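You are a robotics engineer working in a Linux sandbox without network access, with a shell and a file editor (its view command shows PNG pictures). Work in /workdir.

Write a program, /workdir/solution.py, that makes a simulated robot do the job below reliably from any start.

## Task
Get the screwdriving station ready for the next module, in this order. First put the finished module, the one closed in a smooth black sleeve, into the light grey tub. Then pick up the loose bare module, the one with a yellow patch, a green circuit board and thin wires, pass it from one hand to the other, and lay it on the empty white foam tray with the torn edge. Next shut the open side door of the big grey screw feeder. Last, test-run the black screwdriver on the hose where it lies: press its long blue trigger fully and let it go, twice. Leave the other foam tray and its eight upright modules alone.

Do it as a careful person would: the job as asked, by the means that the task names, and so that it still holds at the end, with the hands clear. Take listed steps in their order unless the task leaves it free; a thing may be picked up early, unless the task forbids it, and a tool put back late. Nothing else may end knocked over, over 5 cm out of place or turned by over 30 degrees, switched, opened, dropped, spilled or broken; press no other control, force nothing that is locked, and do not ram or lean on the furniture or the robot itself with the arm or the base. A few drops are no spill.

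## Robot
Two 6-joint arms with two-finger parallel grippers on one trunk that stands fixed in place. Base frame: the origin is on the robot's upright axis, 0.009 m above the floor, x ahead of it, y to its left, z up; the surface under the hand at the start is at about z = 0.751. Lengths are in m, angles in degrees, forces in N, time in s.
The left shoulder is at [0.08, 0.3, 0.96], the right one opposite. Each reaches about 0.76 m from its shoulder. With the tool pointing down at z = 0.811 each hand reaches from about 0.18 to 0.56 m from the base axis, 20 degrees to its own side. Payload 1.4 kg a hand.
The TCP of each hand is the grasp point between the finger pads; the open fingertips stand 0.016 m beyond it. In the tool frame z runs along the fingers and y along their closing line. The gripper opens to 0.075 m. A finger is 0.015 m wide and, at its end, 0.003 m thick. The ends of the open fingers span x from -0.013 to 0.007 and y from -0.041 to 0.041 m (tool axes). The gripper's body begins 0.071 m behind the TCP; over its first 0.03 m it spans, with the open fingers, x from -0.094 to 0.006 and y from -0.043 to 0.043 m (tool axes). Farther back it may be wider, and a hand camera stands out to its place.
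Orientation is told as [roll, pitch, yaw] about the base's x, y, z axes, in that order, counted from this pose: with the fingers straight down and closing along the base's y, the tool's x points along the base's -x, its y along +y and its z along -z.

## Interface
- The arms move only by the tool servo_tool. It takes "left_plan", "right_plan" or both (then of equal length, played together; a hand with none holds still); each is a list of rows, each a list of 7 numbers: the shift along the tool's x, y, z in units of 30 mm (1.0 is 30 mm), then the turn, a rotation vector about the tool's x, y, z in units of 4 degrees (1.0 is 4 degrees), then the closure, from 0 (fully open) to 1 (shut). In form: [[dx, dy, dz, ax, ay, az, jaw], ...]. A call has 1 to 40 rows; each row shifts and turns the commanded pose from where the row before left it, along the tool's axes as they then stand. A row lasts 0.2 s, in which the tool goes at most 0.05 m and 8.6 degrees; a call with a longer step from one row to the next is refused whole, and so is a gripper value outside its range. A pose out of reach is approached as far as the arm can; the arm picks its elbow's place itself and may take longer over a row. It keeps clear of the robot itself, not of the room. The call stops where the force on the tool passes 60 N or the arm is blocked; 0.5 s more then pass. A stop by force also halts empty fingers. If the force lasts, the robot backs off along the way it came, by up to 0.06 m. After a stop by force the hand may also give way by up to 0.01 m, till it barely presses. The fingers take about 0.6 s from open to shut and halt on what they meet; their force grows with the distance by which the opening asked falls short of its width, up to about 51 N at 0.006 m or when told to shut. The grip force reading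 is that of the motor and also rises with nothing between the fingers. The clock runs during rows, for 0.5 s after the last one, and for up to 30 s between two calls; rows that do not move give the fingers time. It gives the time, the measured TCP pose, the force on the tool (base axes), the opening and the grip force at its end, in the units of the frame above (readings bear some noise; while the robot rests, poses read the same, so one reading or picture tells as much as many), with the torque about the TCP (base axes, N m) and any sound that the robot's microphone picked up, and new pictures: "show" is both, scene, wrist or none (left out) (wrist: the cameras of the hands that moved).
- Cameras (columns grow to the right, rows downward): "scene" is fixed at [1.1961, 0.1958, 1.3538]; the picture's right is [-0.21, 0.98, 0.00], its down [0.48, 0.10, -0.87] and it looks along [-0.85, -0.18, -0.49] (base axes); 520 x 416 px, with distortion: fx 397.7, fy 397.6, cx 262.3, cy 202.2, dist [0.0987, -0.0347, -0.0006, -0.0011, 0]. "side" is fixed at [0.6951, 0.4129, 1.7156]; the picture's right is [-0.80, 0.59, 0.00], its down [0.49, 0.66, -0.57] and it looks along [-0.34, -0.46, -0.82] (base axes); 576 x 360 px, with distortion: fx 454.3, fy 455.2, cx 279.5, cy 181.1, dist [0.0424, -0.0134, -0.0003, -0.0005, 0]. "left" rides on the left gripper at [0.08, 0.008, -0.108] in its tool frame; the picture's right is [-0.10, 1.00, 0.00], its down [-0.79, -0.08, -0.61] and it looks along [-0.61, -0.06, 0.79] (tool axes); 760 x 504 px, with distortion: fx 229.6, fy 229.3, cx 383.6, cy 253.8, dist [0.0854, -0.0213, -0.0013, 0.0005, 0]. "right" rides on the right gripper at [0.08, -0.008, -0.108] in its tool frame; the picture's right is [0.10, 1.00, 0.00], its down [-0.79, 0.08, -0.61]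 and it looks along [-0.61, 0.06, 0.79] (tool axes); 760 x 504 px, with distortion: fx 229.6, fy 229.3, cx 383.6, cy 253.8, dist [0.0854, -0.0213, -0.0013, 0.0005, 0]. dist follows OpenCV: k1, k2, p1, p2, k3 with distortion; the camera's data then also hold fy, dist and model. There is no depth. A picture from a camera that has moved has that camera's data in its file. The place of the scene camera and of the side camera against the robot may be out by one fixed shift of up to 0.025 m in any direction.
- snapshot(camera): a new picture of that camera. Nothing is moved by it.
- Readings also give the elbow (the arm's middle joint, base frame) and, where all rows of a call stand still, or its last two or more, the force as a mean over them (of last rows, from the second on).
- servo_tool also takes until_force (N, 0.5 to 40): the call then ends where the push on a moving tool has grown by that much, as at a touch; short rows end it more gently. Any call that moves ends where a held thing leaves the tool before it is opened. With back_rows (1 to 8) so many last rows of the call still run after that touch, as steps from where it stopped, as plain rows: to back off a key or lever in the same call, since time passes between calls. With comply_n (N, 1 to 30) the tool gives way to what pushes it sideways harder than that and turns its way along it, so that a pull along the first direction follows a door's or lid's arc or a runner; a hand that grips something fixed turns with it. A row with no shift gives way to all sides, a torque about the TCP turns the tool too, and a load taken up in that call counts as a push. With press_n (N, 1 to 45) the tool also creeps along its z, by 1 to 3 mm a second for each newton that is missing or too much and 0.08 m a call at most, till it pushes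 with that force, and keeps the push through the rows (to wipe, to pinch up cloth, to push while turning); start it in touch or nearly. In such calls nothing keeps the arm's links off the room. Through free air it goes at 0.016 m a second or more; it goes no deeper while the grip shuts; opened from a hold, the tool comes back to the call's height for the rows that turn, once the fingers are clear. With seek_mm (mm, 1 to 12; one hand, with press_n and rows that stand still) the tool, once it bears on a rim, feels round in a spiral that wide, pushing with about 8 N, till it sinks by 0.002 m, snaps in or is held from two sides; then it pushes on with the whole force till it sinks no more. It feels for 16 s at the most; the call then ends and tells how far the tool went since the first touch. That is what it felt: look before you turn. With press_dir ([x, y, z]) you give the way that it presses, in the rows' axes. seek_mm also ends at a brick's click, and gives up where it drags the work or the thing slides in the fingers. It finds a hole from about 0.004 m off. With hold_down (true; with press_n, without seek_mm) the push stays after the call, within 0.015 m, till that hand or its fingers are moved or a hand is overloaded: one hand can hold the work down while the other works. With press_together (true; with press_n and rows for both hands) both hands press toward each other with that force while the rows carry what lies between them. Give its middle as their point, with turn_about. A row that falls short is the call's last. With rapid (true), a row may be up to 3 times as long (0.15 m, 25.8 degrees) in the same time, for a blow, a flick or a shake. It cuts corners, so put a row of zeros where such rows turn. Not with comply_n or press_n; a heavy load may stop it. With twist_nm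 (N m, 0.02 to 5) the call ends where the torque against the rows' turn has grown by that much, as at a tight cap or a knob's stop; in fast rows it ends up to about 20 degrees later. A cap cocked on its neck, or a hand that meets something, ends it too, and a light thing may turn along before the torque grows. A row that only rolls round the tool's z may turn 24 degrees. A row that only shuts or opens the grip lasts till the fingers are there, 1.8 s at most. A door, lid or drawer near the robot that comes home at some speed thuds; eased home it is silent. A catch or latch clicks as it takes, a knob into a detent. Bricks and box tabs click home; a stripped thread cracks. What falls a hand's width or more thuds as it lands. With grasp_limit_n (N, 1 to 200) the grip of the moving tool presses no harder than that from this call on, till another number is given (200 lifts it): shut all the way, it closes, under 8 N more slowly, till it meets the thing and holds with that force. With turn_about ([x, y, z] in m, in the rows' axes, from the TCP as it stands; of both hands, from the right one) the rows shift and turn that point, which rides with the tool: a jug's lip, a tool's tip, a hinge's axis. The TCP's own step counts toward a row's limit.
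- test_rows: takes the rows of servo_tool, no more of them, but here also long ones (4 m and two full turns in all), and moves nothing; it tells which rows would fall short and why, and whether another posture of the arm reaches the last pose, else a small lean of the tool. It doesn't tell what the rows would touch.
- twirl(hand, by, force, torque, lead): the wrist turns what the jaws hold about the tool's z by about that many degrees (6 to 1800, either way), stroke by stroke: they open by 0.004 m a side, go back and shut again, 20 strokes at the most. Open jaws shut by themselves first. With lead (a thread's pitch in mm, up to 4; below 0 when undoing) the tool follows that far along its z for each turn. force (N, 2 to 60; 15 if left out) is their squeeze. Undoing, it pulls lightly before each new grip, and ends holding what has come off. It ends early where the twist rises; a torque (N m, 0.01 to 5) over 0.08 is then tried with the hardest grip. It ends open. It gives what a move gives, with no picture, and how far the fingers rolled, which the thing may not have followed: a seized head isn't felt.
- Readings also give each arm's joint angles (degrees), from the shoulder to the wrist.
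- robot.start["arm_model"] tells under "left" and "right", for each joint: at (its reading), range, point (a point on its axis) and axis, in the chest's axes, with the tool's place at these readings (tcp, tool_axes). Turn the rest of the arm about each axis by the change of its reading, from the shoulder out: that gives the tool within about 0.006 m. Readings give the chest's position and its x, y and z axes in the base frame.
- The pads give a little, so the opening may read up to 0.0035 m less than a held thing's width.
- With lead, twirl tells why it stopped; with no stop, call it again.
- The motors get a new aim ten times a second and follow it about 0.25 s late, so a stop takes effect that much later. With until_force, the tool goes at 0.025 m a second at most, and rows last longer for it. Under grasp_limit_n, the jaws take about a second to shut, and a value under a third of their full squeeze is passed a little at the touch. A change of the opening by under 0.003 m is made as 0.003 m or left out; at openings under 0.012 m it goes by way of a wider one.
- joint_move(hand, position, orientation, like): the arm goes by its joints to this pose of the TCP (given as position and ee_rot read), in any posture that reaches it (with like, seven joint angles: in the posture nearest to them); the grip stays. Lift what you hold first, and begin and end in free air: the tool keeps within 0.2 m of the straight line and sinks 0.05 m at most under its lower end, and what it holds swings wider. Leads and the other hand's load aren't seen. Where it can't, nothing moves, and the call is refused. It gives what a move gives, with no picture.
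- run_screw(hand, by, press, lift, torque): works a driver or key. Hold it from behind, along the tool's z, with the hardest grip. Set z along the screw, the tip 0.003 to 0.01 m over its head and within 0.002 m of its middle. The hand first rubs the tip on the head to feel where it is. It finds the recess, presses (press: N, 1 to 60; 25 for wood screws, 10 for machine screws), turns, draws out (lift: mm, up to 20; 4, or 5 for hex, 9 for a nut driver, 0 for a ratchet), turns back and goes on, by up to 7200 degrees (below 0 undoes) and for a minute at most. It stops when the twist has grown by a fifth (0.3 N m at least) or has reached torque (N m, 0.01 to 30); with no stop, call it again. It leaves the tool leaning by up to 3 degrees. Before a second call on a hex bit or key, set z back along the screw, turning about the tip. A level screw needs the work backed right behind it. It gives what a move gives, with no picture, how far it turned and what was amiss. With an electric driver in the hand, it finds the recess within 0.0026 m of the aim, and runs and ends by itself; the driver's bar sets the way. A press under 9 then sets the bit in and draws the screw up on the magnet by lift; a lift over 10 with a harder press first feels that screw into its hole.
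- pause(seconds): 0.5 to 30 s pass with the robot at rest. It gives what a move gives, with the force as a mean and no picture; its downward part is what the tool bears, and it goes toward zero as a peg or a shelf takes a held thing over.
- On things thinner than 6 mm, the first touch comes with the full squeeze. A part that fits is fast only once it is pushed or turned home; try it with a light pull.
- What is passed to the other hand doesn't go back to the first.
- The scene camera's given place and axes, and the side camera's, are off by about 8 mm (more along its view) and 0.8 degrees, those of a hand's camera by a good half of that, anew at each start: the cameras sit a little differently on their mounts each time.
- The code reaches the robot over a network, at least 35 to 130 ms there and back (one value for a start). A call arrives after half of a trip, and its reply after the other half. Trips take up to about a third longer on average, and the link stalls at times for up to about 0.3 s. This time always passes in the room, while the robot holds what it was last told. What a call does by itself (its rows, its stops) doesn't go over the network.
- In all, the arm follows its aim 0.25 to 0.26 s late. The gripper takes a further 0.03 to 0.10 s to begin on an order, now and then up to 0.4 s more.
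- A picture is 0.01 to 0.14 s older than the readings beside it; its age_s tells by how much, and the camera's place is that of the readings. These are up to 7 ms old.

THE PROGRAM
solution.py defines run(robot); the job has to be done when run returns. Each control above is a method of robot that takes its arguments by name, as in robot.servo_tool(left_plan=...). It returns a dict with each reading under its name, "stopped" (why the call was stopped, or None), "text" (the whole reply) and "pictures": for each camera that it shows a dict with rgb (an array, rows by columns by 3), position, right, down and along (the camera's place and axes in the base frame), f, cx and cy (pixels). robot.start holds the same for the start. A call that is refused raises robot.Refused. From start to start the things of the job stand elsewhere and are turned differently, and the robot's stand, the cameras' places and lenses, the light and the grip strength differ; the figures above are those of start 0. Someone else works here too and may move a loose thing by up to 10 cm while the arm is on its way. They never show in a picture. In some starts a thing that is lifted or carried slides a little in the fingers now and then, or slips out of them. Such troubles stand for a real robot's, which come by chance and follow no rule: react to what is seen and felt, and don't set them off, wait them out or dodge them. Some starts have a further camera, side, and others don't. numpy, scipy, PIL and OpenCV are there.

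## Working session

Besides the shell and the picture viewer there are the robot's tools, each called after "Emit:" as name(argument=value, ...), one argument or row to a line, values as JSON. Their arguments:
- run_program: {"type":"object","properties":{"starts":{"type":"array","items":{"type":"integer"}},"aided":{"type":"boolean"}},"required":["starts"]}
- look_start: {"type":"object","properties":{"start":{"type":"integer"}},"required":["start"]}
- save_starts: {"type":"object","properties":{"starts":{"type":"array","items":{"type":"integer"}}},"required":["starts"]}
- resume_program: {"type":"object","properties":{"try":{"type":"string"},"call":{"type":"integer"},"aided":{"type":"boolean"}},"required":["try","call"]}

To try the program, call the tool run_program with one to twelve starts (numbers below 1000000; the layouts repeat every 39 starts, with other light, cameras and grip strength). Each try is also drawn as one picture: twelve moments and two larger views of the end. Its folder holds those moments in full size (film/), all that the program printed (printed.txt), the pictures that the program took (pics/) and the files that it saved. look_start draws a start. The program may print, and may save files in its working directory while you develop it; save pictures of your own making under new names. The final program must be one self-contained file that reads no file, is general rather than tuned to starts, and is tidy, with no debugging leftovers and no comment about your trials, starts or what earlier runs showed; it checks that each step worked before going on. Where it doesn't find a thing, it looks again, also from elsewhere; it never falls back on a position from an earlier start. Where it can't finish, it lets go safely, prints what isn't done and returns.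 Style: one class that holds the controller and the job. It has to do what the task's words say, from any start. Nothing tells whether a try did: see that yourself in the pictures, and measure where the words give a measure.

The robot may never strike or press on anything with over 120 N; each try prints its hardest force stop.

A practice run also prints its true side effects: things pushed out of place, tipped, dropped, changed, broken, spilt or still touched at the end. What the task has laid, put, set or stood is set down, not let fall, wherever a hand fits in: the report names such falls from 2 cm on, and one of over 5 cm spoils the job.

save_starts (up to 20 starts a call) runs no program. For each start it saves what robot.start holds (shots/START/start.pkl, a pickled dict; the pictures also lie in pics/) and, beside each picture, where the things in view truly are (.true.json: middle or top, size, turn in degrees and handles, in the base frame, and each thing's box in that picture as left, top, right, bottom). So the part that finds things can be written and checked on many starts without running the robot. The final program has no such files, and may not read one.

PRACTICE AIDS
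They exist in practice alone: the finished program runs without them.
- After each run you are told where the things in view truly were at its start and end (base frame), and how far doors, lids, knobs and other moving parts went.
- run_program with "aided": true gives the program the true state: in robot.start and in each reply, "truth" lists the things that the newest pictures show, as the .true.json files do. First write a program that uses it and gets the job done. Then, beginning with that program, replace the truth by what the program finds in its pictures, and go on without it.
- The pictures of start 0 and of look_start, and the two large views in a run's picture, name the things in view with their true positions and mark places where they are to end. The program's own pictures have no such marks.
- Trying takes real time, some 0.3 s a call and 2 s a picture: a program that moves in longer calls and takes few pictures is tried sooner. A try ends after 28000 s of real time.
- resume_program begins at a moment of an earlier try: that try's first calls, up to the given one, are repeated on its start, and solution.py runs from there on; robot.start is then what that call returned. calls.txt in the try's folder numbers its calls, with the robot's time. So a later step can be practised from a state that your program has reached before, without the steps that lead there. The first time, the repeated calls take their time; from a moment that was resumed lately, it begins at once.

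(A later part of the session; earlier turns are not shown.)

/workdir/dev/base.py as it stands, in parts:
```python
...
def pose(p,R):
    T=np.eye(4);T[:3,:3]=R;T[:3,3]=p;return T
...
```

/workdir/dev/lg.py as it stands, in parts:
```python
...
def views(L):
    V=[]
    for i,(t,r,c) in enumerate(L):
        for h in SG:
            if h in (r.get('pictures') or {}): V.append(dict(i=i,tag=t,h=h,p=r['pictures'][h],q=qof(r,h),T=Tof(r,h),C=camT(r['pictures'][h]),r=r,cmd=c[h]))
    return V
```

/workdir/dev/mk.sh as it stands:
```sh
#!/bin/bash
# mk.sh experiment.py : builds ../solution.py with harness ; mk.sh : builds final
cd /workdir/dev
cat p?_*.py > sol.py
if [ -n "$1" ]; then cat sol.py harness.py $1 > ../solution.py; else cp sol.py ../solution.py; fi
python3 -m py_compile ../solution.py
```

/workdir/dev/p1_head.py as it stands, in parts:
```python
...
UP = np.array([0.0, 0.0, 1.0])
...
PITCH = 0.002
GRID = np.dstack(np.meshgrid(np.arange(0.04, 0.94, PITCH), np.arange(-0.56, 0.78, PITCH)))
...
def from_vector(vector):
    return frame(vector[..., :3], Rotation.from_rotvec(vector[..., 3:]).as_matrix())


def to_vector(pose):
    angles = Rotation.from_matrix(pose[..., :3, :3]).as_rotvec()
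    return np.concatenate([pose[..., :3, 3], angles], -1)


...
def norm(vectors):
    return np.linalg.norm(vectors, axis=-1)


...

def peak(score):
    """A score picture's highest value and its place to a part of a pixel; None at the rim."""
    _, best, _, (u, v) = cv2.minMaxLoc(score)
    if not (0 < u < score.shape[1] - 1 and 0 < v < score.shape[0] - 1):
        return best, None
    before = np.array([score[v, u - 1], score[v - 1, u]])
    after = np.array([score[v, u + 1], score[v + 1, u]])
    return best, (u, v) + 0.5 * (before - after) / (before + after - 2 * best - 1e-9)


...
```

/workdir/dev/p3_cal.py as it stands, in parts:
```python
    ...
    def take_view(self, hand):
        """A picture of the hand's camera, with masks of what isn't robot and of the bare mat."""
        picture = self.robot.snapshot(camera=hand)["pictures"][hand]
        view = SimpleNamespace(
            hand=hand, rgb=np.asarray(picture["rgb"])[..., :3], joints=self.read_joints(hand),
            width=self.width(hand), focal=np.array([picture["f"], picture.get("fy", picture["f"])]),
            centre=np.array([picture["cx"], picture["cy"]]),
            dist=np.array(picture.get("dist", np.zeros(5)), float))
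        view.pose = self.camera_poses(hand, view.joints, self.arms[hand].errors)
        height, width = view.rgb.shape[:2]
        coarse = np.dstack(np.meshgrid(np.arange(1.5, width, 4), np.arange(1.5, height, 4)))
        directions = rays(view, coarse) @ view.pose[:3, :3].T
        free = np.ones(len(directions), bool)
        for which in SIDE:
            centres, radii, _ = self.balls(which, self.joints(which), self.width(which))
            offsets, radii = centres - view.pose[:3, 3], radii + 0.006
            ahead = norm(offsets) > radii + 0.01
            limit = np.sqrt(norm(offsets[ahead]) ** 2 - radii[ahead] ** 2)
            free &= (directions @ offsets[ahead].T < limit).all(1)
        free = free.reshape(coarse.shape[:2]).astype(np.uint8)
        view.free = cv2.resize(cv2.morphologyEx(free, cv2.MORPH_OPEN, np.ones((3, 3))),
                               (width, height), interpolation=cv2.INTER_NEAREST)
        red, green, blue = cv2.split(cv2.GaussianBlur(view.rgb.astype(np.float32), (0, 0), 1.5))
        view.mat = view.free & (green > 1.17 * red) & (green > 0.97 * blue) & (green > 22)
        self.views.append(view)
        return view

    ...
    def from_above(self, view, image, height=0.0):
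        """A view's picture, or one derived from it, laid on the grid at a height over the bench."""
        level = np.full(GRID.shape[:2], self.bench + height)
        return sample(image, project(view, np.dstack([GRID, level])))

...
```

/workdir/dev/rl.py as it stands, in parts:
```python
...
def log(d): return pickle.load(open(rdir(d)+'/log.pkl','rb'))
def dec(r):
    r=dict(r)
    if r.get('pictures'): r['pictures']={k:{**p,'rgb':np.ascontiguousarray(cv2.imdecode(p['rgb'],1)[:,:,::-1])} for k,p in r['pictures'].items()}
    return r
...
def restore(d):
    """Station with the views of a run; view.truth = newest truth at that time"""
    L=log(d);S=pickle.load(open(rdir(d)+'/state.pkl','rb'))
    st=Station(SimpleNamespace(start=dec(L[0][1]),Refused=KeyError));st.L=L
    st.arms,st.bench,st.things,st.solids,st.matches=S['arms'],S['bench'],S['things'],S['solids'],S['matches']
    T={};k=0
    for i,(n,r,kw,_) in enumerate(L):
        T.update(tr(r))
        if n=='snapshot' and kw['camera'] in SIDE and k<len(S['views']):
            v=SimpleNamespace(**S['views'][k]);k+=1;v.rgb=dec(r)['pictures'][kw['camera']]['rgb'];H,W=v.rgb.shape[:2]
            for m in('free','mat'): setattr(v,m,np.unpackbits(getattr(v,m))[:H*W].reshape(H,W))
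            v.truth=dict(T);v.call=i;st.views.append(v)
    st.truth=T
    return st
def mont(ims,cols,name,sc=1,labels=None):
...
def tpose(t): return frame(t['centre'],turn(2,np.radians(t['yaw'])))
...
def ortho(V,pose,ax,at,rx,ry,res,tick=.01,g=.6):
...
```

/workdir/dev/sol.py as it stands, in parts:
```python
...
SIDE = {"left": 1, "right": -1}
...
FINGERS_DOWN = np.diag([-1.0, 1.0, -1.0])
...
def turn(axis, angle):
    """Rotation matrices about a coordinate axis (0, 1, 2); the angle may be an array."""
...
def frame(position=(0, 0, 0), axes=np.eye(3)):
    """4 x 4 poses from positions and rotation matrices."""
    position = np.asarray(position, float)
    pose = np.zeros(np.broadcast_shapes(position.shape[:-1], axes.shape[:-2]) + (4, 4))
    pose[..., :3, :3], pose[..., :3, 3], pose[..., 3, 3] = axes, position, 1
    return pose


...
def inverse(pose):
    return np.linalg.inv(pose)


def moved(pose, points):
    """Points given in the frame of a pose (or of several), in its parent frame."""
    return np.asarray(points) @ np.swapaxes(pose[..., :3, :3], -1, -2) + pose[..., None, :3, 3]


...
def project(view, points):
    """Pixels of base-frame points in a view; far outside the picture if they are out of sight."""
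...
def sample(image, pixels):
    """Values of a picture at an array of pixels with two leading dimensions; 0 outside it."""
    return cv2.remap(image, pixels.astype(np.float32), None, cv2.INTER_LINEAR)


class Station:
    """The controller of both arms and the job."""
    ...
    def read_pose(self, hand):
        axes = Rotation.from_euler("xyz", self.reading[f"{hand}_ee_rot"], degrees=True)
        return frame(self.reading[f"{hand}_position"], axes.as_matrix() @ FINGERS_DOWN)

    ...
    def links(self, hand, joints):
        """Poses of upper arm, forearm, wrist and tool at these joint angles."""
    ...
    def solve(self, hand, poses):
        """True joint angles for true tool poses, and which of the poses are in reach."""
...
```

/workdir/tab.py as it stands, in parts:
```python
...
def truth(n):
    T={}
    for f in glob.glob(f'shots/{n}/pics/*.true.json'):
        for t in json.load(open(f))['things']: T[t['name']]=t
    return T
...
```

View /workdir/v/o.png

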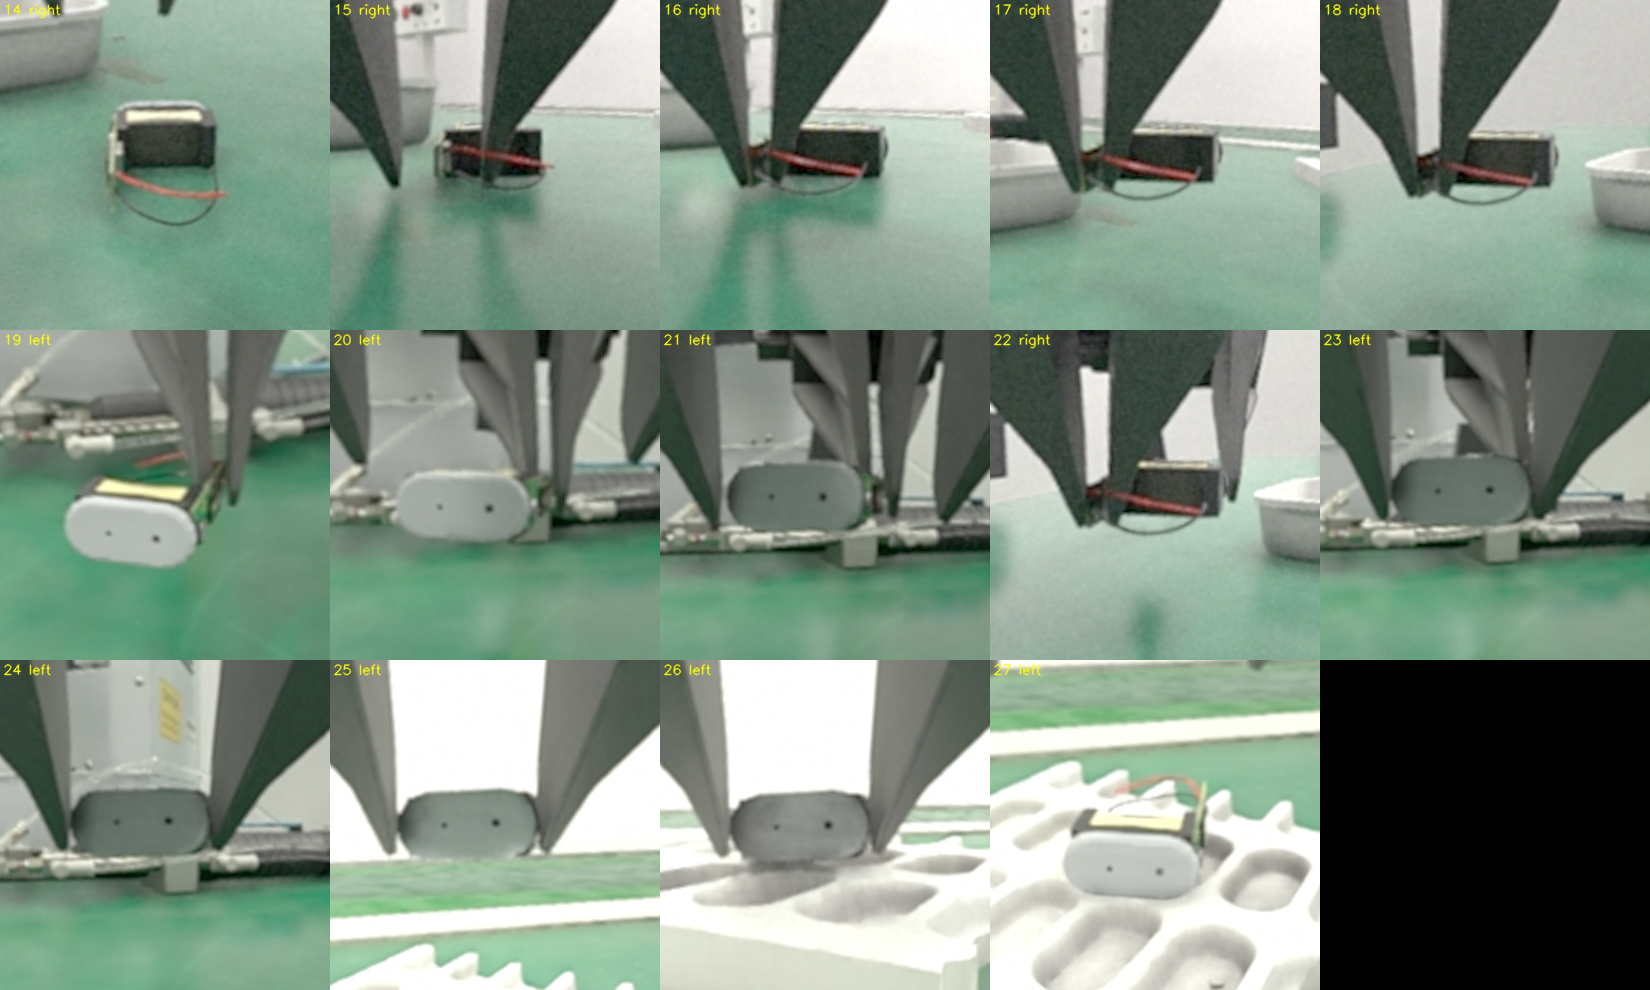

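View /workdir/v/o2.png

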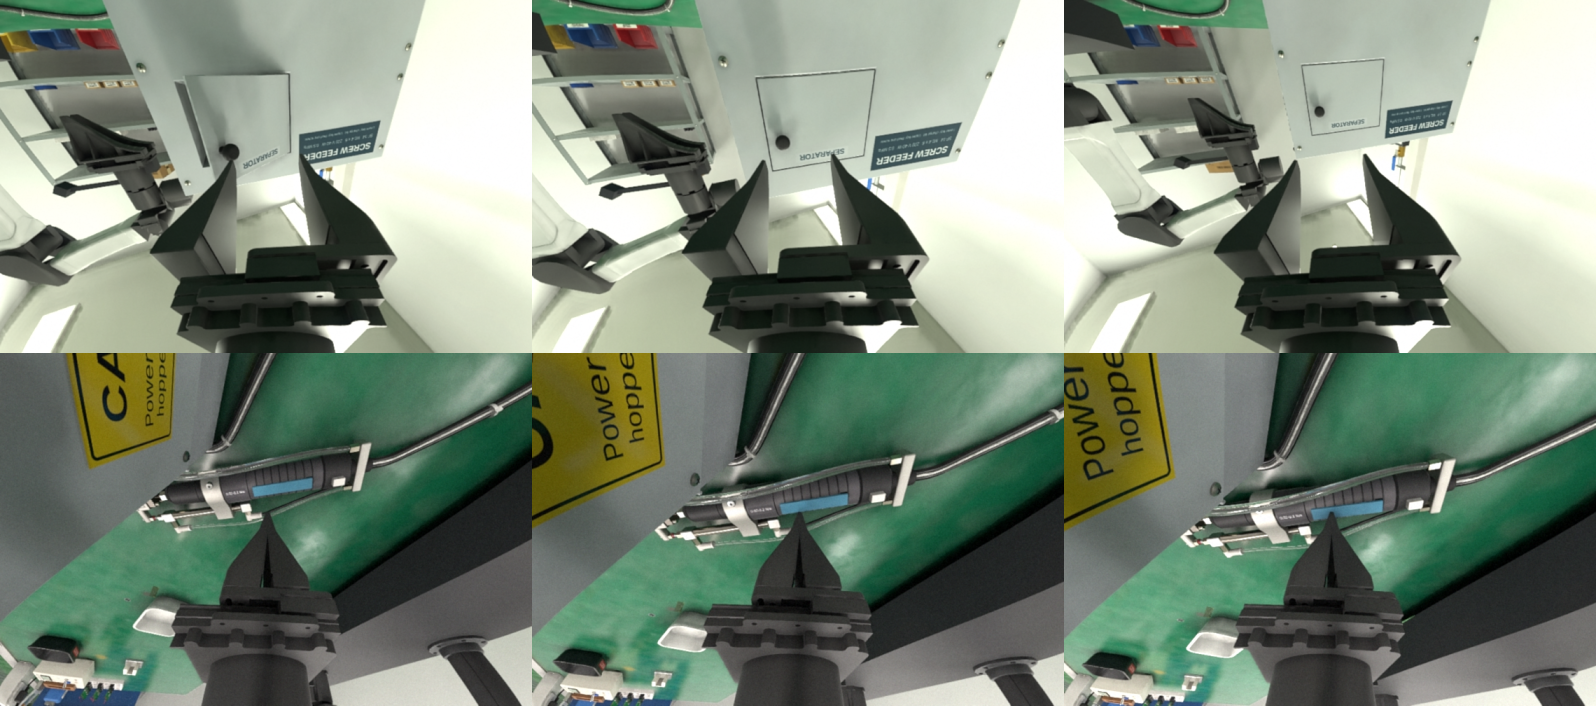

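```bash
cd /workdir/dev
python3 - <<'E'
from rl import *
st=restore('009_start22');T=st.truth
P=tpose(T['screw feeder'])@frame((0,0,0),turn(2,np.pi));P[2,3]=st.bench;P=P@frame((-.1775,.1245,0))
print(moved(inverse(P),[T['separator door']['pivot'],T['separator door']['handles'][0],T['separator door']['centre'],T['manual feed button']['centre'],T['vibration dial']['centre'],T['screwdriver trigger']['centre']]))
ims=[ortho([st.views[30]],P,1,-.003,(-.02,.37),(0,.33),.0006,.02,1)]
s2=restore('008_start31');T2=s2.truth;Q=tpose(T2['screw feeder'])@frame((0,0,0),turn(2,np.pi));Q[2,3]=s2.bench;Q=Q@frame((-.1775,.1245,0))
ims+=[ortho([s2.views[-1]],Q,0,.003,(-.3,.09),(0,.33),.0006,.02,1)]
t=T['screwdriver trigger'];a,b=np.array(t['pivot']),np.array(t['handles'][0]);S=frame([*t['centre'][:2],st.bench],turn(2,np.radians(T['auto-feed screwdriver']['yaw']+180)))
print(moved(inverse(S),[a,b,T['auto-feed screwdriver']['centre']]+T['clear screw tube']['corners']))
ims+=[np.vstack([ortho([st.views[31]],S,2,.044,(-.14,.25),(-.08,.08),.0006,.02),ortho([st.views[k] for k in (1,2,3)],S,2,.03,(-.14,.25),(-.08,.08),.0006,.02)]),
 np.vstack([ortho([st.views[31]],S,2,.044,(-.07,.06),(-.025,.025),.0002),ortho([st.views[k] for k in (0,1,2,31,32)],S,2,.044,(-.07,.06),(-.025,.025),.0002)])]
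mont(ims,2,'o')
E
```

```text
[[ 0.1567  0.0009  0.1643]
 [ 0.0489  0.0148  0.2243]
 [ 0.0936 -0.001   0.2133]
 [ 0.2137  0.0019  0.0573]
 [ 0.0775 -0.0667  0.3083]
 [-0.0844 -0.0039  0.0423]]
[[-0.0302 -0.0001  0.0403]
 [ 0.0216 -0.0001  0.0443]
 [ 0.0644  0.0132  0.0213]
 [ 0.1615 -0.0378  0.0483]
 [ 0.1699 -0.0289  0.0423]
 [-0.072  -0.0226  0.0233]
 [-0.072  -0.0226  0.0233]]
```

View /workdir/v/o.png

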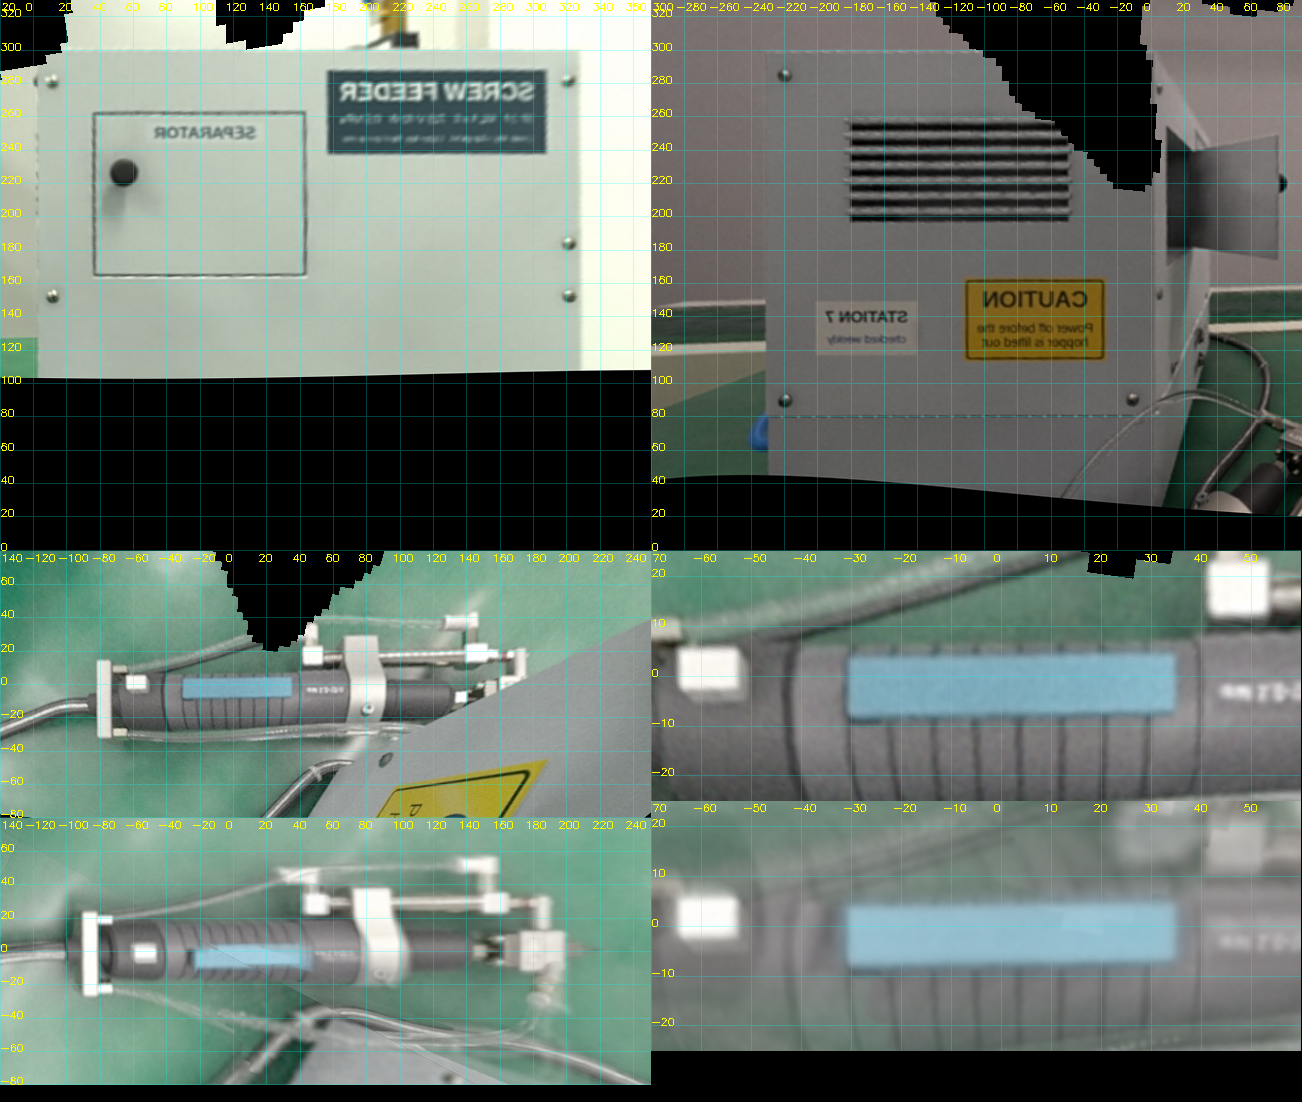

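```bash
cd /workdir/dev
cat > ev.py <<'E'
from rl import *
ims=[]
for d,ks in [('007_start11',(16,20)),('008_start0',(14,3)),('008_start31',(14,9)),('008_start2',(16,1)),('008_start22',(16,))]:
    st=restore(d);W={}
    for h in SIDE:
        px=np.concatenate([v.rgb[::4,::4][(v.free>v.mat)[::4,::4]] for v in st.views[:14] if v.hand==h]).astype(float)
        o=[]
        for lo,hi in((15,45),(45,100),(100,160),(160,245)):
            p=px[(px.min(1)>lo)&(px.max(1)<hi)];o.append(np.median(p/p.mean(1,keepdims=True),0).round(2))
        p=px[(px.min(1)>30)&(px.max(1)<245)];W[h]=np.median(p/p.mean(1,keepdims=True),0)
        m=np.concatenate([v.rgb[::4,::4][v.mat[::4,::4]>0] for v in st.views[:14] if v.hand==h])
        S=[]
        for n,off in(('sleeved module',(0,0,.008)),('electronics module',(-.0185,0,.008)),('torn foam tray',(0,0,.007))):
            t=st.views[13].truth[n];c=moved(tpose(t),[off]);q=[sample(cv2.blur(v.rgb,(2,2))*v.free[...,None],project(v,c)[None])[0,0] for v in st.views[:14] if v.hand==h];q=np.array([a for a in q if a.any()]);S.append(np.median(q,0).astype(int))
        print(d,h,*o,'mat',np.median(m,0),*S)
E
python3 ev.py
```

```text
007_start11 left [0.97 1.06 0.97] [0.97 1.04 0.99] [0.96 1.05 0.99] [0.98 1.04 0.97] mat [ 49. 102.  83.] [74 74 76] [114 126  85] [184 192 177]
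007_start11 right [0.96 0.99 1.05] [0.96 0.98 1.05] [0.97 0.99 1.04] [0.99 0.98 1.04] mat [52. 92. 71.] [57 55 66] [102 113  88] [158 152 162]
008_start0 left [0.97 1.03 1.  ] [0.98 1.01 1.01] [0.99 1.02 0.99] [1.01 1.01 0.99] mat [55. 85. 70.] [81 79 84] [89 87 80] [165 163 161]
008_start0 right [0.95 1.06 0.99] [0.99 1.02 0.99] [0.96 1.04 1.  ] [1.01 1.02 0.97] mat [57. 92. 74.] [112 110 112] [146 148 146] [215 215 205]
008_start31 left [0.98 1.   1.02] [0.98 1.   1.02] [0.99 1.   1.01] [1.   1.01 0.99] mat [53. 92. 71.] [82 80 84] [221 218 156] [206 202 204]
008_start31 right [1.04 0.99 0.96] [1.04 0.99 0.96] [1.05 0.99 0.96] [1.06 1.   0.95] mat [54. 91. 59.] [65 57 60] [209 191 142] [184 169 164]
008_start2 left [0.86 1.02 1.12] [0.9 1.  1.1] [0.91 1.02 1.07] [0.92 1.01 1.07] mat [ 55. 112.  79.] [60 66 80] [121 127 103] [189 203 215]
008_start2 right [0.95 0.97 1.07] [0.97 0.99 1.05] [0.99 0.98 1.03] [1.   0.98 1.02] mat [42. 80. 56.] [61 60 71] [108 103  91] [186 179 189]
008_start22 left [0.95 1.08 0.97] [1.01 1.03 0.96] [0.98 1.06 0.97] [1.01 1.04 0.94] mat [ 69. 146.  97.] [115 113 112] [253 253 213] [255 255 255]
008_start22 right [0.96 1.03 1.01] [1.01 1.   0.99] [0.99 1.01 1.  ] [1.02 1.01 0.97] mat [ 70. 122.  93.] [115 110 114] [207 207 180] [255 255 254]
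```

```bash
cd /workdir/dev && cat >> p1_head.py <<'E'


def skin(colour, low, high, faces="xXyYzZ", rounding=(0, 0, 0), weight=1.0, steps=7):
    """Points on the faces (x low, X high, ...) of a rounded box in mm, with their area vectors."""
    low, high, rounding = np.array([low, high, rounding]) / 1000
    points, areas = [], []
    for face in faces:
        axis = "xyz".index(face.lower())
        i, j = (axis + 1) % 3, (axis + 2) % 3
        counts = np.ceil(steps * np.sqrt((high - low) / (high - low).max())).astype(int) + 1
        mesh = np.full((counts[j], counts[i], 3), (high if face.isupper() else low)[axis])
        mesh[..., i], mesh[..., j] = np.meshgrid(np.linspace(low[i], high[i], counts[i]),
                                                 np.linspace(low[j], high[j], counts[j]))
        core = np.clip(mesh, low + rounding, high - rounding)
        out = (mesh - core) / np.maximum(rounding, 1e-9)
        mesh = core + rounding * out / np.maximum(norm(out), 1)[..., None]
        a, b, c, d = mesh[:-1, :-1], mesh[:-1, 1:], mesh[1:, 1:], mesh[1:, :-1]
        points.append((a + b + c + d).reshape(-1, 3) / 4)
        areas.append(np.cross(c - a, d - b).reshape(-1, 3) * (0.5 if face.isupper() else -0.5))
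    return SimpleNamespace(colour=colour, points=np.vstack(points), areas=weight * np.vstack(areas))


def bare_mat(low, high, width, weight):
    """Points on a strip of mat around a rectangle on the bench, in mm."""
    rim = np.array([width, width, 0])
    strip = skin("mat", low - rim, high + rim, "Z", weight=weight, steps=14)
    kept = ((strip.points * 1000 < low) | (strip.points * 1000 > high))[:, :2].any(1)
    return SimpleNamespace(colour="mat", points=strip.points[kept], areas=strip.areas[kept])


# What the things look like, each in its own frame. A module's origin is its middle, with the
# grey cap toward -x. The feeder's is the foot of its front corner on the door's side, and the
# screwdriver's lies on the bench under the trigger, with the nose toward +x.
LOOKS = {
    "sleeved": [skin("light", (-19, -16.7, -8.5), (-15.5, 16.7, 8.5), "xyYzZ", (0, 8, 8), 1.5),
                skin("dark", (-15.5, -15.5, -7.5), (19, 15.5, 7.5), "XyYzZ", (0, 7, 7))],
    "bare": [skin("light", (-31, -16, -8.7), (-27.5, 17.5, 8.7), "xyYzZ", (0, 8, 8)),
             skin("dark", (-27.5, -14.5, -7.5), (-12, 16.5, 7.5), "XYz", (0, 3, 3)),
             skin("dark", (-27.5, -13, 7.5), (-23, 15, 7.5), "Z"),
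             skin("cream", (-22.5, -11.5, 7.5), (-14.5, 13, 7.5), "Z", weight=2.5, steps=9)],
    "tub": [skin("light", (-60, -43, 0), (60, 43, 35), "xXyY", (18, 18, 0), 0.5),
            skin("light", (-63, -46, 35), (63, 46, 35), "Z", (20, 20, 0), steps=18),
            bare_mat((-63, -46, 0), (63, 46, 0), 14, 0.1)],
    "tray": [skin("light", (-66, -69, 0), (66, 69, 14), "xXyYZ", steps=14),
             bare_mat((-80, -80, 0), (80, 80, 0), 15, 0.3)],
    "driver": [skin("blue", (-32.5, -6, 44), (32.5, 6, 44), "Z", weight=8, steps=18),
               skin("dark", (-80, -18, 3), (66, 18, 39), "yY", (0, 18, 18)),
               skin("dark", (90, -16, 5), (140, 16, 37), "yYZ", (0, 16, 16), 0.5),
               skin("light", (-90, -23, 0), (-83, 23, 38), "xZ", weight=0.5),
               skin("light", (-66, -4, 41), (-54, 4, 41), "Z", weight=3, steps=4),
               skin("light", (70, -12, 40), (87, 30, 40), "Z")],
    "feeder": [skin("yellow", (0, -117, 113), (0, -32, 163), "x", weight=3, steps=12),
               skin("navy", (174, 0, 238), (305, 0, 288), "Y", weight=2, steps=14),
               skin("solid", (0, -236, 0), (325, 0, 60), "xY", steps=16)],
}
E
cat > p4_see.py <<'E'

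    # ---------------------------------------------------------------- finding things

    def white(self, hand):
        """The colour cast of a hand's camera."""
        pixels = np.vstack([view.rgb[::8, ::8][view.free[::8, ::8] > view.mat[::8, ::8]]
                            for view in self.views if view.hand == hand]).astype(np.float32)
        pixels = pixels[(pixels.min(1) > 30) & (pixels.max(1) < 245)]
        return np.median(pixels / pixels.mean(1, keepdims=True), 0)

    def evidence(self, view):
        """For each colour, a picture of how much the view speaks for it, from -100 to 100."""
        if view.evidence is None:
            rgb = cv2.GaussianBlur(view.rgb.astype(np.float32), (0, 0), 0.7)
            red, green, blue = cv2.split(np.minimum(rgb / self.white(view.hand), 240) + 6)
            shade, greenness = np.log(red + green + blue), np.log(green / red)
            mat = ((greenness > 0.1) & (green > 0.95 * blue) & (view.free > 0)).astype(np.float32)
            bright = np.clip((shade - surroundings(shade, mat)) / 0.5, -1, 1)
            solid = np.clip(2 - 4.4 * greenness / surroundings(greenness, mat), -1, 1)
            solid = np.maximum(solid, np.clip(20 * np.log(blue / green), -1, 1))
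            warmth = np.log(np.minimum(red, green) / blue)
            gloom = surroundings(shade, view.free.astype(np.float32)) - shade
            colours = {
                "solid": solid, "mat": -solid, "light": 0.6 * solid + 0.4 * bright,
                "dark": 0.7 * solid - 0.3 * bright, "black": (gloom - 0.5) / 0.3,
                "cream": np.min([(warmth - 0.07) / 0.07, solid, 2 * bright + 0.5], 0),
                "yellow": np.minimum((warmth - 0.5) / 0.3, solid),
                "blue": np.minimum(np.log(blue / red) / 0.15 - 2, 15 * np.log(blue / green)),
                "navy": np.minimum(np.log(blue / red) / 0.1 - 1.8, 15 * np.log(blue / green))}
            view.evidence = {colour: (100 * np.clip(value, -1, 1) * view.free).astype(np.int8)
                             for colour, value in colours.items()}
        return view.evidence

    def overhead(self, views, colour, height):
        """The views' joint evidence of a colour at a height over the bench, on the grid."""
        total, weights = 0, 0.03
        for view in views:
            both = np.dstack([self.evidence(view)[colour] / 100, view.free]).astype(np.float32)
            value, seen = cv2.split(self.from_above(view, both, height))
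            rise = abs(view.pose[2, 3] - self.bench - height) + 0.02
            steep = rise / np.hypot(rise, norm(GRID - view.pose[:2, 3]))
            total, weights = total + steep * value, weights + steep * seen
        return total / weights

    @staticmethod
    def nearest_views(views, points, count):
        """Those of the views that show the points best."""
        worth = np.array([sample(view.free, project(view, points)[None]).mean() ** 2
                          / norm(points.mean(0) - view.pose[:3, 3]) for view in views])
        return [views[k] for k in np.argsort(-worth)[:count] if worth[k] > 0.1]

    def agreement(self, parts, views, poses):
        """For each pose and part: the evidence summed over what the views show of it, and that
        area. A nearer view counts for more."""
        found, shown = np.zeros((2, len(poses), len(parts)))
        for number, part in enumerate(parts):
            points = moved(poses, part.points)
            areas = part.areas @ np.swapaxes(poses[:, :3, :3], 1, 2)
            for view in views:
                sight = view.pose[:3, 3] - points
                weight = np.maximum((areas * sight).sum(2), 0) / norm(sight) ** 3
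                weight *= norm(view.pose[:3, 3] - points.mean((0, 1)))
                pixels = project(view, points)
                values = sample(self.evidence(view)[part.colour].astype(np.int16), pixels)
                found[:, number] += (weight * values).sum(1) / 100
                shown[:, number] += (weight * sample(view.free, pixels)).sum(1)
        return found, shown

    def fit(self, parts, views, seeds, spread, rounds=12):
        """The pose near one of the seeds at which the parts agree best with the views, and how
        well the worst part that shows does so. The spread gives shifts and turns in base axes."""
        origins, steps = np.arange(len(seeds)), np.zeros((len(seeds), 6))
        for number in range(rounds):
            picks = np.arange(max(100, 2 * len(origins))) % len(origins)
            nudges = self.random.normal(0, 0.72 ** number, (len(picks), 6))
            nudges[:len(origins)] = 0
            origins, steps = origins[picks], steps[picks] + nudges
            change, poses = from_vector(steps * spread), seeds[origins]
            poses = frame(poses[:, :3, 3] + change[:, :3, 3], (change @ poses)[:, :3, :3])
            found, shown = self.agreement(parts, views, poses)
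            score = found.sum(1) / (shown.sum(1).max() + 1e-9) - 0.003 * (steps ** 2).sum(1)
            best = np.argsort(-score)[:12]
            origins, steps = origins[best], steps[best]
        found, shown = found[best[0]], shown[best[0]]
        return poses[best[0]], found.sum() / (shown.sum() + 1e-9), found / (shown + 1e-9)

    def lying_poses(self, name, spot, level, any_face):
        """Poses of a thing at rest at a spot, at all yaws."""
        faces = [frame(UP * REST[name])]
        if any_face:
            faces = [frame(UP * height, turn(axis, np.radians(angle)))
                     for axis, angle, height in FACES[name]]
        yaws = turn(2, np.arange(0, 2 * np.pi, np.pi / 16))
        return np.concatenate([frame((*spot, level), yaws) @ face for face in faces])

    def find(self, name, views, any_face=False):
        colour, mark, radius = MARKS[name]
        mark = np.array(mark) / 1000
        level = self.overhead(views, colour, mark[2] + REST[name])
        response = (cv2.GaussianBlur(level, (0, 0), 0.5 * radius / PITCH)
                    - cv2.GaussianBlur(level, (0, 0), 1.5 * radius / PITCH))
        peaks = np.argwhere(response == cv2.dilate(response, np.ones((21, 21))))
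        peaks = peaks[np.argsort(-response[tuple(peaks.T)])[:4]]
        out = []
        for spot in GRID[tuple(peaks.T)]:
            seeds = self.lying_poses(name, spot, self.bench, any_face) @ frame(-mark * (1, 1, 0))
            near = self.nearest_views(views, moved(seeds[0], LOOKS[name][0].points), 6)
            size = 0.3 * radius
            out.append(self.fit(LOOKS[name], near, seeds, (size, size, 0, 0, 0, 0.12)))
        return out, response[tuple(peaks.T)]
E
python3 - <<'E'
s=open('p1_head.py').read()
s=s.replace('''def peak(score):''','''def surroundings(image, mask):
    """Around each pixel, the mean of a picture where the mask is set."""
    value, weight = (cv2.resize(part, None, fx=0.125, fy=0.125, interpolation=cv2.INTER_AREA)
                     for part in (image * mask, mask))
    overall = (value.sum() + 0.4) / (weight.sum() + 1)
    value, weight = (cv2.GaussianBlur(part, (0, 0), 2.5) for part in (value, weight))
    return cv2.resize((value + 0.02 * overall) / (weight + 0.02), image.shape[::-1])


def peak(score):''')
s+='''REST = {"sleeved": 0.0083, "bare": 0.0087, "tub": 0, "tray": 0, "driver": 0, "feeder": 0}
MARKS = {"sleeved": ("solid", (0, 0, 4), 0.018), "bare": ("solid", (-21, 0, 4), 0.014),
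         "tub": ("light", (0, 0, 30), 0.055), "tray": ("light", (0, 0, 14), 0.07),
         "driver": ("blue", (0, 0, 44), 0.02), "feeder": ("yellow", (0, -75, 138), 0.035)}
'''
open('p1_head.py','w').write(s)
s=open('p3_cal.py').read()
s=s.replace('np.zeros(5)), float))','np.zeros(5)), float), evidence=None)')
open('p3_cal.py','w').write(s)
s=open('rl.py').read()
s=s.replace("v.truth=dict(T);","v.evidence=None;v.truth=dict(T);")
s+='''
NAMES={'sleeved':'sleeved module','bare':'electronics module','tub':'pass tub','tray':'torn foam tray','driver':'screwdriver trigger','feeder':'separator door'}
def truepose(T,name):
    t=T[NAMES[name]]
    if name=='driver': return frame(t['centre'],turn(2,np.radians(T['auto-feed screwdriver']['yaw']+180)))@frame((0,0,-.0423))
    if name=='feeder': return frame(t['pivot'],turn(2,np.radians(T['auto-feed screwdriver']['yaw']+146.8)))@frame((-.157,-.003,-.165))
    P=tpose(t)
    if name=='sleeved': return P@frame((-.0035,0,0))
    if name!='bare': P[2,3]=t['foot_top_z'][0]
    return P
def perr(P,Q,name):
    d=to_vector(inverse(Q)@P);a=np.degrees(d[5]);m={'tub':180,'tray':90}.get(name,360)
    return np.r_[d[:3]*1000,(a+m/2)%m-m/2].round(1)
'''
open('rl.py','w').write(s)
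E
./mk.sh; cat > t1.py <<'E'
from rl import *
import time
np.set_printoptions(precision=2)
for d in sys.argv[1:]:
    st=restore(d);V=st.views[:14];T={**st.truth,**V[-1].truth};print(d)
    for name in LOOKS:
        t=time.time();out,resp=st.find(name,V);k=np.argmax([o[1] for o in out])
        print('  ',name,k,perr(out[k][0],truepose(T,name),name),'q',np.array([o[1] for o in out]),out[k][2],'resp',resp,'%.1fs'%(time.time()-t))
E
python3 t1.py 007_start11 008_start0 008_start2 008_start22 008_start31
```

```text
007_start11
   sleeved 0 [-0.5 -5.9 -0.2 -1.6] q [ 0.72  0.34 -0.05 -0.09] [0.7  0.73] resp [1.27 1.25 0.81 0.81] 1.5s
   bare 0 [-4.4 -6.   0.2 -1.2] q [ 0.83 -0.06  0.52 -0.21] [0.78 0.59 0.59 0.99] resp [1.21 1.12 1.02 0.89] 1.1s
   tub 0 [ 4.4 -2.   0.5  0.2] q [0.79 0.79 0.77 0.33] [0.24 0.96 0.44] resp [0.98 0.84 0.77 0.69] 1.4s
   tray 1 [ 1.4 -4.3  0.5 -2.6] q [0.59 0.91 0.8  0.15] [0.93 0.76] resp [0.89 0.86 0.61 0.59] 1.8s
   driver 0 [-9.8  5.3 -0.2 -0.9] q [ 0.89 -0.05  0.01  0.04] [0.99 0.79 0.62 0.39 1.   1.  ] resp [0.98 0.36 0.32 0.16] 1.3s
   feeder 0 [-2.1 -0.4  0.5 -2.6] q [0.8  0.   0.69 0.  ] [ 0.91 -0.99  0.8 ] resp [0.99 0.56 0.55 0.44] 0.8s
008_start0
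   sleeved 0 [-7.  -0.1  3.  -0.9] q [0.71 0.24 0.21 0.66] [0.88 0.66] resp [1.21 1.15 1.09 0.88] 1.1s
   bare 0 [ 6.7  0.9  3.4 -0.7] q [ 0.79  0.35 -0.19 -0.2 ] [0.88 0.34 0.66 0.91] resp [1.2  1.06 1.05 0.9 ] 1.0s
   tub 0 [-3.5  1.8  2.7 -0.3] q [0.89 0.88 0.18 0.17] [0.4  0.99 0.16] resp [1.01 0.88 0.63 0.61] 1.4s
   tray 1 [ 0.2 10.5  2.7 -1. ] q [0.64 0.93 0.89 0.16] [0.94 0.84] resp [0.95 0.88 0.76 0.75] 1.6s
   driver 0 [-1.2  8.6  3.  -1.3] q [0.83 0.02 0.18 0.27] [0.95 0.68 0.58 0.43 0.92 0.98] resp [0.87 0.46 0.22 0.02] 1.3s
   feeder 3 [-345.5  521.     2.7  -93.9] q [0.78 0.   0.   0.87] [0.   0.   0.87] resp [1.04 0.52 0.45 0.43] 0.6s
008_start2
   sleeved 0 [ 3.3 -4.2 -1.7 -1.8] q [0.67 0.22 0.27 0.65] [0.64 0.69] resp [1.25 1.14 1.05 0.78] 1.1s
   bare 0 [-4.3 -0.2 -1.3  0.1] q [ 0.78  0.02  0.34 -0.25] [0.86 0.3  0.73 0.98] resp [1.19 1.11 1.02 0.88] 0.9s
   tub 3 [-860.3  481.5   -2.    61.1] q [0.89 0.9  0.91 0.93] [ 0.96  0.99 -0.08] resp [0.94 0.94 0.72 0.71] 1.3s
   tray 0 [ 1.1  3.1 -2.  -0. ] q [0.89 0.85 0.58 0.87] [0.89 0.92] resp [0.97 0.89 0.81 0.61] 1.4s
   driver 0 [-3.4  3.4 -1.7 -0.1] q [ 0.83 -0.08 -0.28  0.05] [ 0.93  0.75  0.7  -0.12  0.93  0.99] resp [0.99 0.11 0.04 0.04] 1.2s
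   feeder 1 [-482.6 -256.9   -2.   175.4] q [0.   0.64 0.   0.  ] [0.61 0.   0.67] resp [0.62 0.53 0.44 0.43] 0.6s
008_start22
   sleeved 3 [-582.3  531.     0.6  138.5] q [0.73 0.17 0.21 0.76] [0.87 0.51] resp [1.24 1.17 1.05 0.99] 1.2s
   bare 0 [-0.8 -2.   1.   0.9] q [ 0.47 -0.19  0.33 -0.27] [0.85 0.46 0.65 0.34] resp [1.22 1.09 1.01 0.89] 0.9s
   tub 0 [-2.4  0.6  1.3  0.2] q [0.94 0.84 0.21 0.85] [0.86 1.   0.28] resp [1.   0.85 0.67 0.56] 1.5s
   tray 1 [-0.2  8.4  1.3  0.7] q [0.81 0.93 0.16 0.77] [0.95 0.76] resp [1.   0.85 0.74 0.62] 1.5s
   driver 0 [ 2.1 -0.3  0.6 -0.5] q [ 0.82 -0.04 -0.06  0.2 ] [0.9  0.72 0.45 0.46 0.93 0.99] resp [0.76 0.44 0.28 0.22] 1.4s
   feeder 0 [ 2.6 -0.   1.3  1.8] q [0.88 0.   0.77 0.  ] [ 0.95 -0.37  0.85] resp [1.15 0.6  0.49 0.45] 0.7s
008_start31
   sleeved 3 [ 67.1 421.2   1.   47.2] q [ 0.72  0.13 -0.09  0.75] [0.98 0.39] resp [1.25 1.13 0.78 0.76] 1.2s
   bare 0 [ 0.   0.4  0.4 -1.4] q [ 0.81 -0.16 -0.27 -0.31] [0.6  0.5  0.73 0.97] resp [1.19 1.1  0.89 0.86] 1.1s
   tub 0 [-92.6 252.9   0.7  83.7] q [0.83 0.77 0.73 0.04] [0.66 0.92 0.26] resp [0.9  0.82 0.55 0.52] 1.4s
   tray 0 [-0.4  8.   0.7  0. ] q [0.92 0.58 0.13 0.89] [0.93 0.83] resp [0.94 0.75 0.54 0.5 ] 1.4s
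   driver 0 [ 0.2  4.3  1.  -0.4] q [ 0.88 -0.02 -0.02 -0.19] [0.99 0.76 0.65 0.4  1.   1.  ] resp [0.89 0.5  0.46 0.2 ] 1.2s
   feeder 1 [-450.3 -639.3    0.7 -112.1] q [0.89 1.   0.   0.  ] [0. 0. 1.] resp [1.11 0.52 0.52 0.51] 0.6s
```

```bash
cd /workdir/dev && cat > an4.py <<'E'
from rl import *
np.set_printoptions(precision=2)
for d in sys.argv[1:]:
    L=log(d);st=Station(SimpleNamespace(start=dec(L[0][1])));C={};D={h:[] for h in SIDE}
    for n,r,kw,s in L:
        if n=='joint_move' and 'clock' in r: C[kw['hand']]=frame(kw['position'],Rotation.from_euler('xyz',kw['orientation'],degrees=True).as_matrix()@FINGERS_DOWN)
        if n=='servo_tool' and 'clock' in r:
            st.reading=r
            for h in SIDE:
                if h+'_plan' in kw:
                    for row in kw[h+'_plan']: C[h]=C[h]@from_vector(np.r_[np.array(row[:3])*.03,np.radians(row[3:6])*4])
                    T=st.read_pose(h);q=st.solve(h,T)[0];qc=st.solve(h,C[h])[0]
                    P=st.links(h,q+1e-5*np.eye(6))[3];T=st.links(h,q)[3]
                    J=np.c_[P[:,:3,3]-T[:3,3],Rotation.from_matrix(P[:,:3,:3]@T[:3,:3].T).as_rotvec()]/1e-5
                    if q[2]>.6: D[h].append((qc-q,-J@np.r_[r.get(h+'_mean force',r[h+'_force']),r[h+'_torque']]))
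    for h in SIDE:
        e,t=np.array(D[h]).transpose(1,0,2);o=[]
        for j in range(6):
            k=np.polyfit(e[:,j],t[:,j],1);o.append([k[0],k[1],np.std(t[:,j]-np.polyval(k,e[:,j])),abs(t[:,j]).max()])
        print(d,h,*np.array(o).T)
E
python3 an4.py 009_start22 008_start0 008_start2
```

```text
009_start22 left [72.45 39.   73.31 11.05 19.71  5.18] [ 0.05 -0.12 -0.21 -0.14 -0.05 -0.01] [0.51 0.66 0.85 0.71 0.38 0.11] [5.14 2.6  3.19 1.95 1.62 0.34]
009_start22 right [77.18 77.98 83.24 -6.87 -4.11  6.12] [-0.04 -0.29  0.13 -0.29 -0.02 -0.01] [0.26 0.93 0.98 0.82 0.14 0.08] [1.26 4.32 2.98 2.93 0.34 0.33]
008_start0 left [ 61.79  11.01  58.12  27.71 -11.71   5.93] [ 0.12 -0.06  0.27 -0.16  0.   -0.  ] [0.27 0.66 0.99 0.8  0.11 0.05] [0.73 1.33 2.75 2.54 0.26 0.16]
008_start0 right [ 68.16 -51.4   98.2  -98.68   4.38  -5.2 ] [ 0.24 -0.18  0.   -0.17 -0.02 -0.06] [0.19 0.61 1.53 1.3  0.1  0.07] [1.01 1.56 3.33 3.   0.25 0.24]
008_start2 left [  53.3   -26.3   153.25 -105.29   -2.19    8.37] [-0.03 -0.64 -0.26 -0.32 -0.03 -0.01] [0.2  0.76 0.84 1.05 0.13 0.06] [0.69 2.36 3.3  3.07 0.26 0.19]
008_start2 right [ 78.73  19.83  87.19 -68.34  -5.86   5.08] [-0.16 -0.34  0.41  0.03 -0.04  0.01] [0.24 0.83 1.04 0.84 0.15 0.08] [0.87 1.89 2.97 1.9  0.31 0.2 ]
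```

```bash
cd /workdir/dev && sed -e "s/if q\[2\]>.6: D.*/if s[-2:]==['main','send'] or (abs(r['left_position'][0]-.54)<.012 and h=='left'): print(h,np.degrees(qc-q),-J[:,:3]@r.get(h+'_mean force',r[h+'_force']),r.get(h+'_mean force'),r[h+'_torque'])/" -e '/^    for h in SIDE:/,$d' an4.py > /tmp/a.py; cp /tmp/a.py an5.py; python3 an5.py 009_start22
```

```text
left [ 0.18 -0.89  0.52 -0.66  0.54  0.27] [ 1.17 -0.9   0.36  0.23 -0.72  0.19] None [0.02, 0.02, -0.07]
left [ 0.31 -0.22 -0.52 -0.78  0.24  0.47] [ 0.82 -0.5  -0.76 -0.36 -0.02 -0.01] None [-0.08, -0.18, -0.12]
left [ 1.34  0.94 -1.06 -1.59  1.02  0.48] [ 1.91  0.47 -1.4  -0.75  0.38 -0.13] None [-0.07, -0.12, -0.28]
left [ 1.92  1.13 -0.78 -3.27  1.53  0.49] [ 3.12  2.12 -0.59 -0.48  0.37 -0.12] None [-0.04, 0.15, -0.31]
left [ 2.24  1.32 -1.15 -3.18  1.86  0.31] [ 2.23  1.13 -3.1  -1.73  1.27 -0.41] None [-0.1, -0.14, -0.35]
left [ 2.57  1.33 -0.75 -4.32  2.54  0.39] [ 2.62  0.3  -3.32 -1.83  1.   -0.34] None [-0.1, -0.09, -0.42]
left [ 2.82  1.64 -1.3  -4.09  2.72  0.12] [ 5.44  1.37 -0.88 -0.6  -0.23  0.02] None [-0.15, -0.04, -0.51]
left [ 3.12  1.85 -1.42 -4.64  3.1  -0.02] [ 5.19  0.89 -2.35 -1.37  0.29 -0.14] None [-0.15, -0.05, -0.54]
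left [ 3.48  2.22 -1.6  -5.67  3.52 -0.06] [ 4.9   1.94 -2.17 -1.42  0.65 -0.23] None [-0.14, -0.14, -0.53]
left [ 3.97  2.38 -1.69 -6.31  4.49 -0.03] [ 5.76  2.44 -2.29 -1.57  0.76 -0.27] None [-0.16, -0.1, -0.62]
right [-0.18  0.71  0.1  -0.08  0.07 -0.19] [-0.37  0.63  0.57  0.15  0.07  0.02] [0.08, 1.12, 1.49] [0.02, 0.05, -0.05]
right [-0.16  0.66  0.06 -0.19  0.13 -0.18] [-0.23  0.58 -0.   -0.34  0.02 -0.06] [-1.49, -0.15, 2.04] [-0.01, 0.04, -0.05]
right [-0.19  0.57  0.26 -0.2   0.1  -0.21] [-0.2   0.73  0.48  0.01 -0.01  0.  ] [-0.16, 0.51, 1.94] [0.03, 0.0, -0.02]
right [-0.2   0.84  0.54 -0.75  0.1  -0.22] [-0.01  0.99  0.07 -0.5  -0.12 -0.08] [-1.67, -0.9, 3.35] [0.04, -0.01, 0.0]
right [-0.21  1.1   0.81 -1.28  0.1  -0.23] [-0.44  2.27  1.76  0.31 -0.13  0.06] [0.76, 1.72, 5.62] [0.08, 0.06, 0.0]
right [-0.22  1.48  0.93 -1.68  0.07 -0.24] [-0.28  2.8   2.01  0.23 -0.27  0.05] [0.8, 1.26, 7.14] [0.05, 0.1, 0.0]
right [-0.17  1.73  1.1  -2.1   0.07 -0.19] [-0.41  3.07  2.15  0.2  -0.25  0.05] [0.53, 1.5, 7.91] [0.07, 0.11, 0.0]
right [-0.19  2.01  1.31 -2.59  0.07 -0.21] [-0.42  3.48  2.2   0.01 -0.3   0.02] [-0.1, 1.17, 9.28] [0.09, 0.1, 0.05]
right [-0.21  2.47  1.38 -3.03  0.04 -0.22] [-0.44  3.91  2.32 -0.11 -0.35 -0.  ] [-0.56, 0.99, 10.62] [0.1, 0.12, 0.03]
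right [-0.24  2.87  1.55 -3.53 -0.08 -0.24] [-0.4   4.4   2.51 -0.22 -0.44 -0.02] [-0.83, 0.71, 12.1] [0.04, 0.14, 0.02]
right [-0.22  2.05  1.   -2.16 -0.08 -0.22] [-0.57  3.13  1.61 -0.31 -0.19 -0.05] [-1.57, 0.79, 8.81] [0.03, 0.09, 0.02]
right [-0.21  1.42  0.38 -0.91 -0.08 -0.22] [-0.3   1.7   0.55 -0.46 -0.1  -0.08] [-1.91, -0.16, 5.21] [0.02, 0.02, -0.02]
right [-0.19  0.67 -0.13  0.28  0.04 -0.2 ] [-0.28  0.36 -0.01 -0.21  0.07 -0.04] [-1.14, 0.2, 1.25] [0.0, 0.03, -0.03]
right [-0.15 -0.18 -0.89  0.44  0.06 -0.13] [-0.11 -0.88 -1.01 -0.41  0.18 -0.08] [-1.82, -0.66, -1.79] [0.03, -0.02, 0.01]
right [-0.15 -0.65 -0.35  0.15  0.02 -0.15] [-0.19 -1.11 -1.11 -0.35  0.25 -0.08] [-1.81, -0.43, -2.55] [-0.02, -0.07, 0.02]
```

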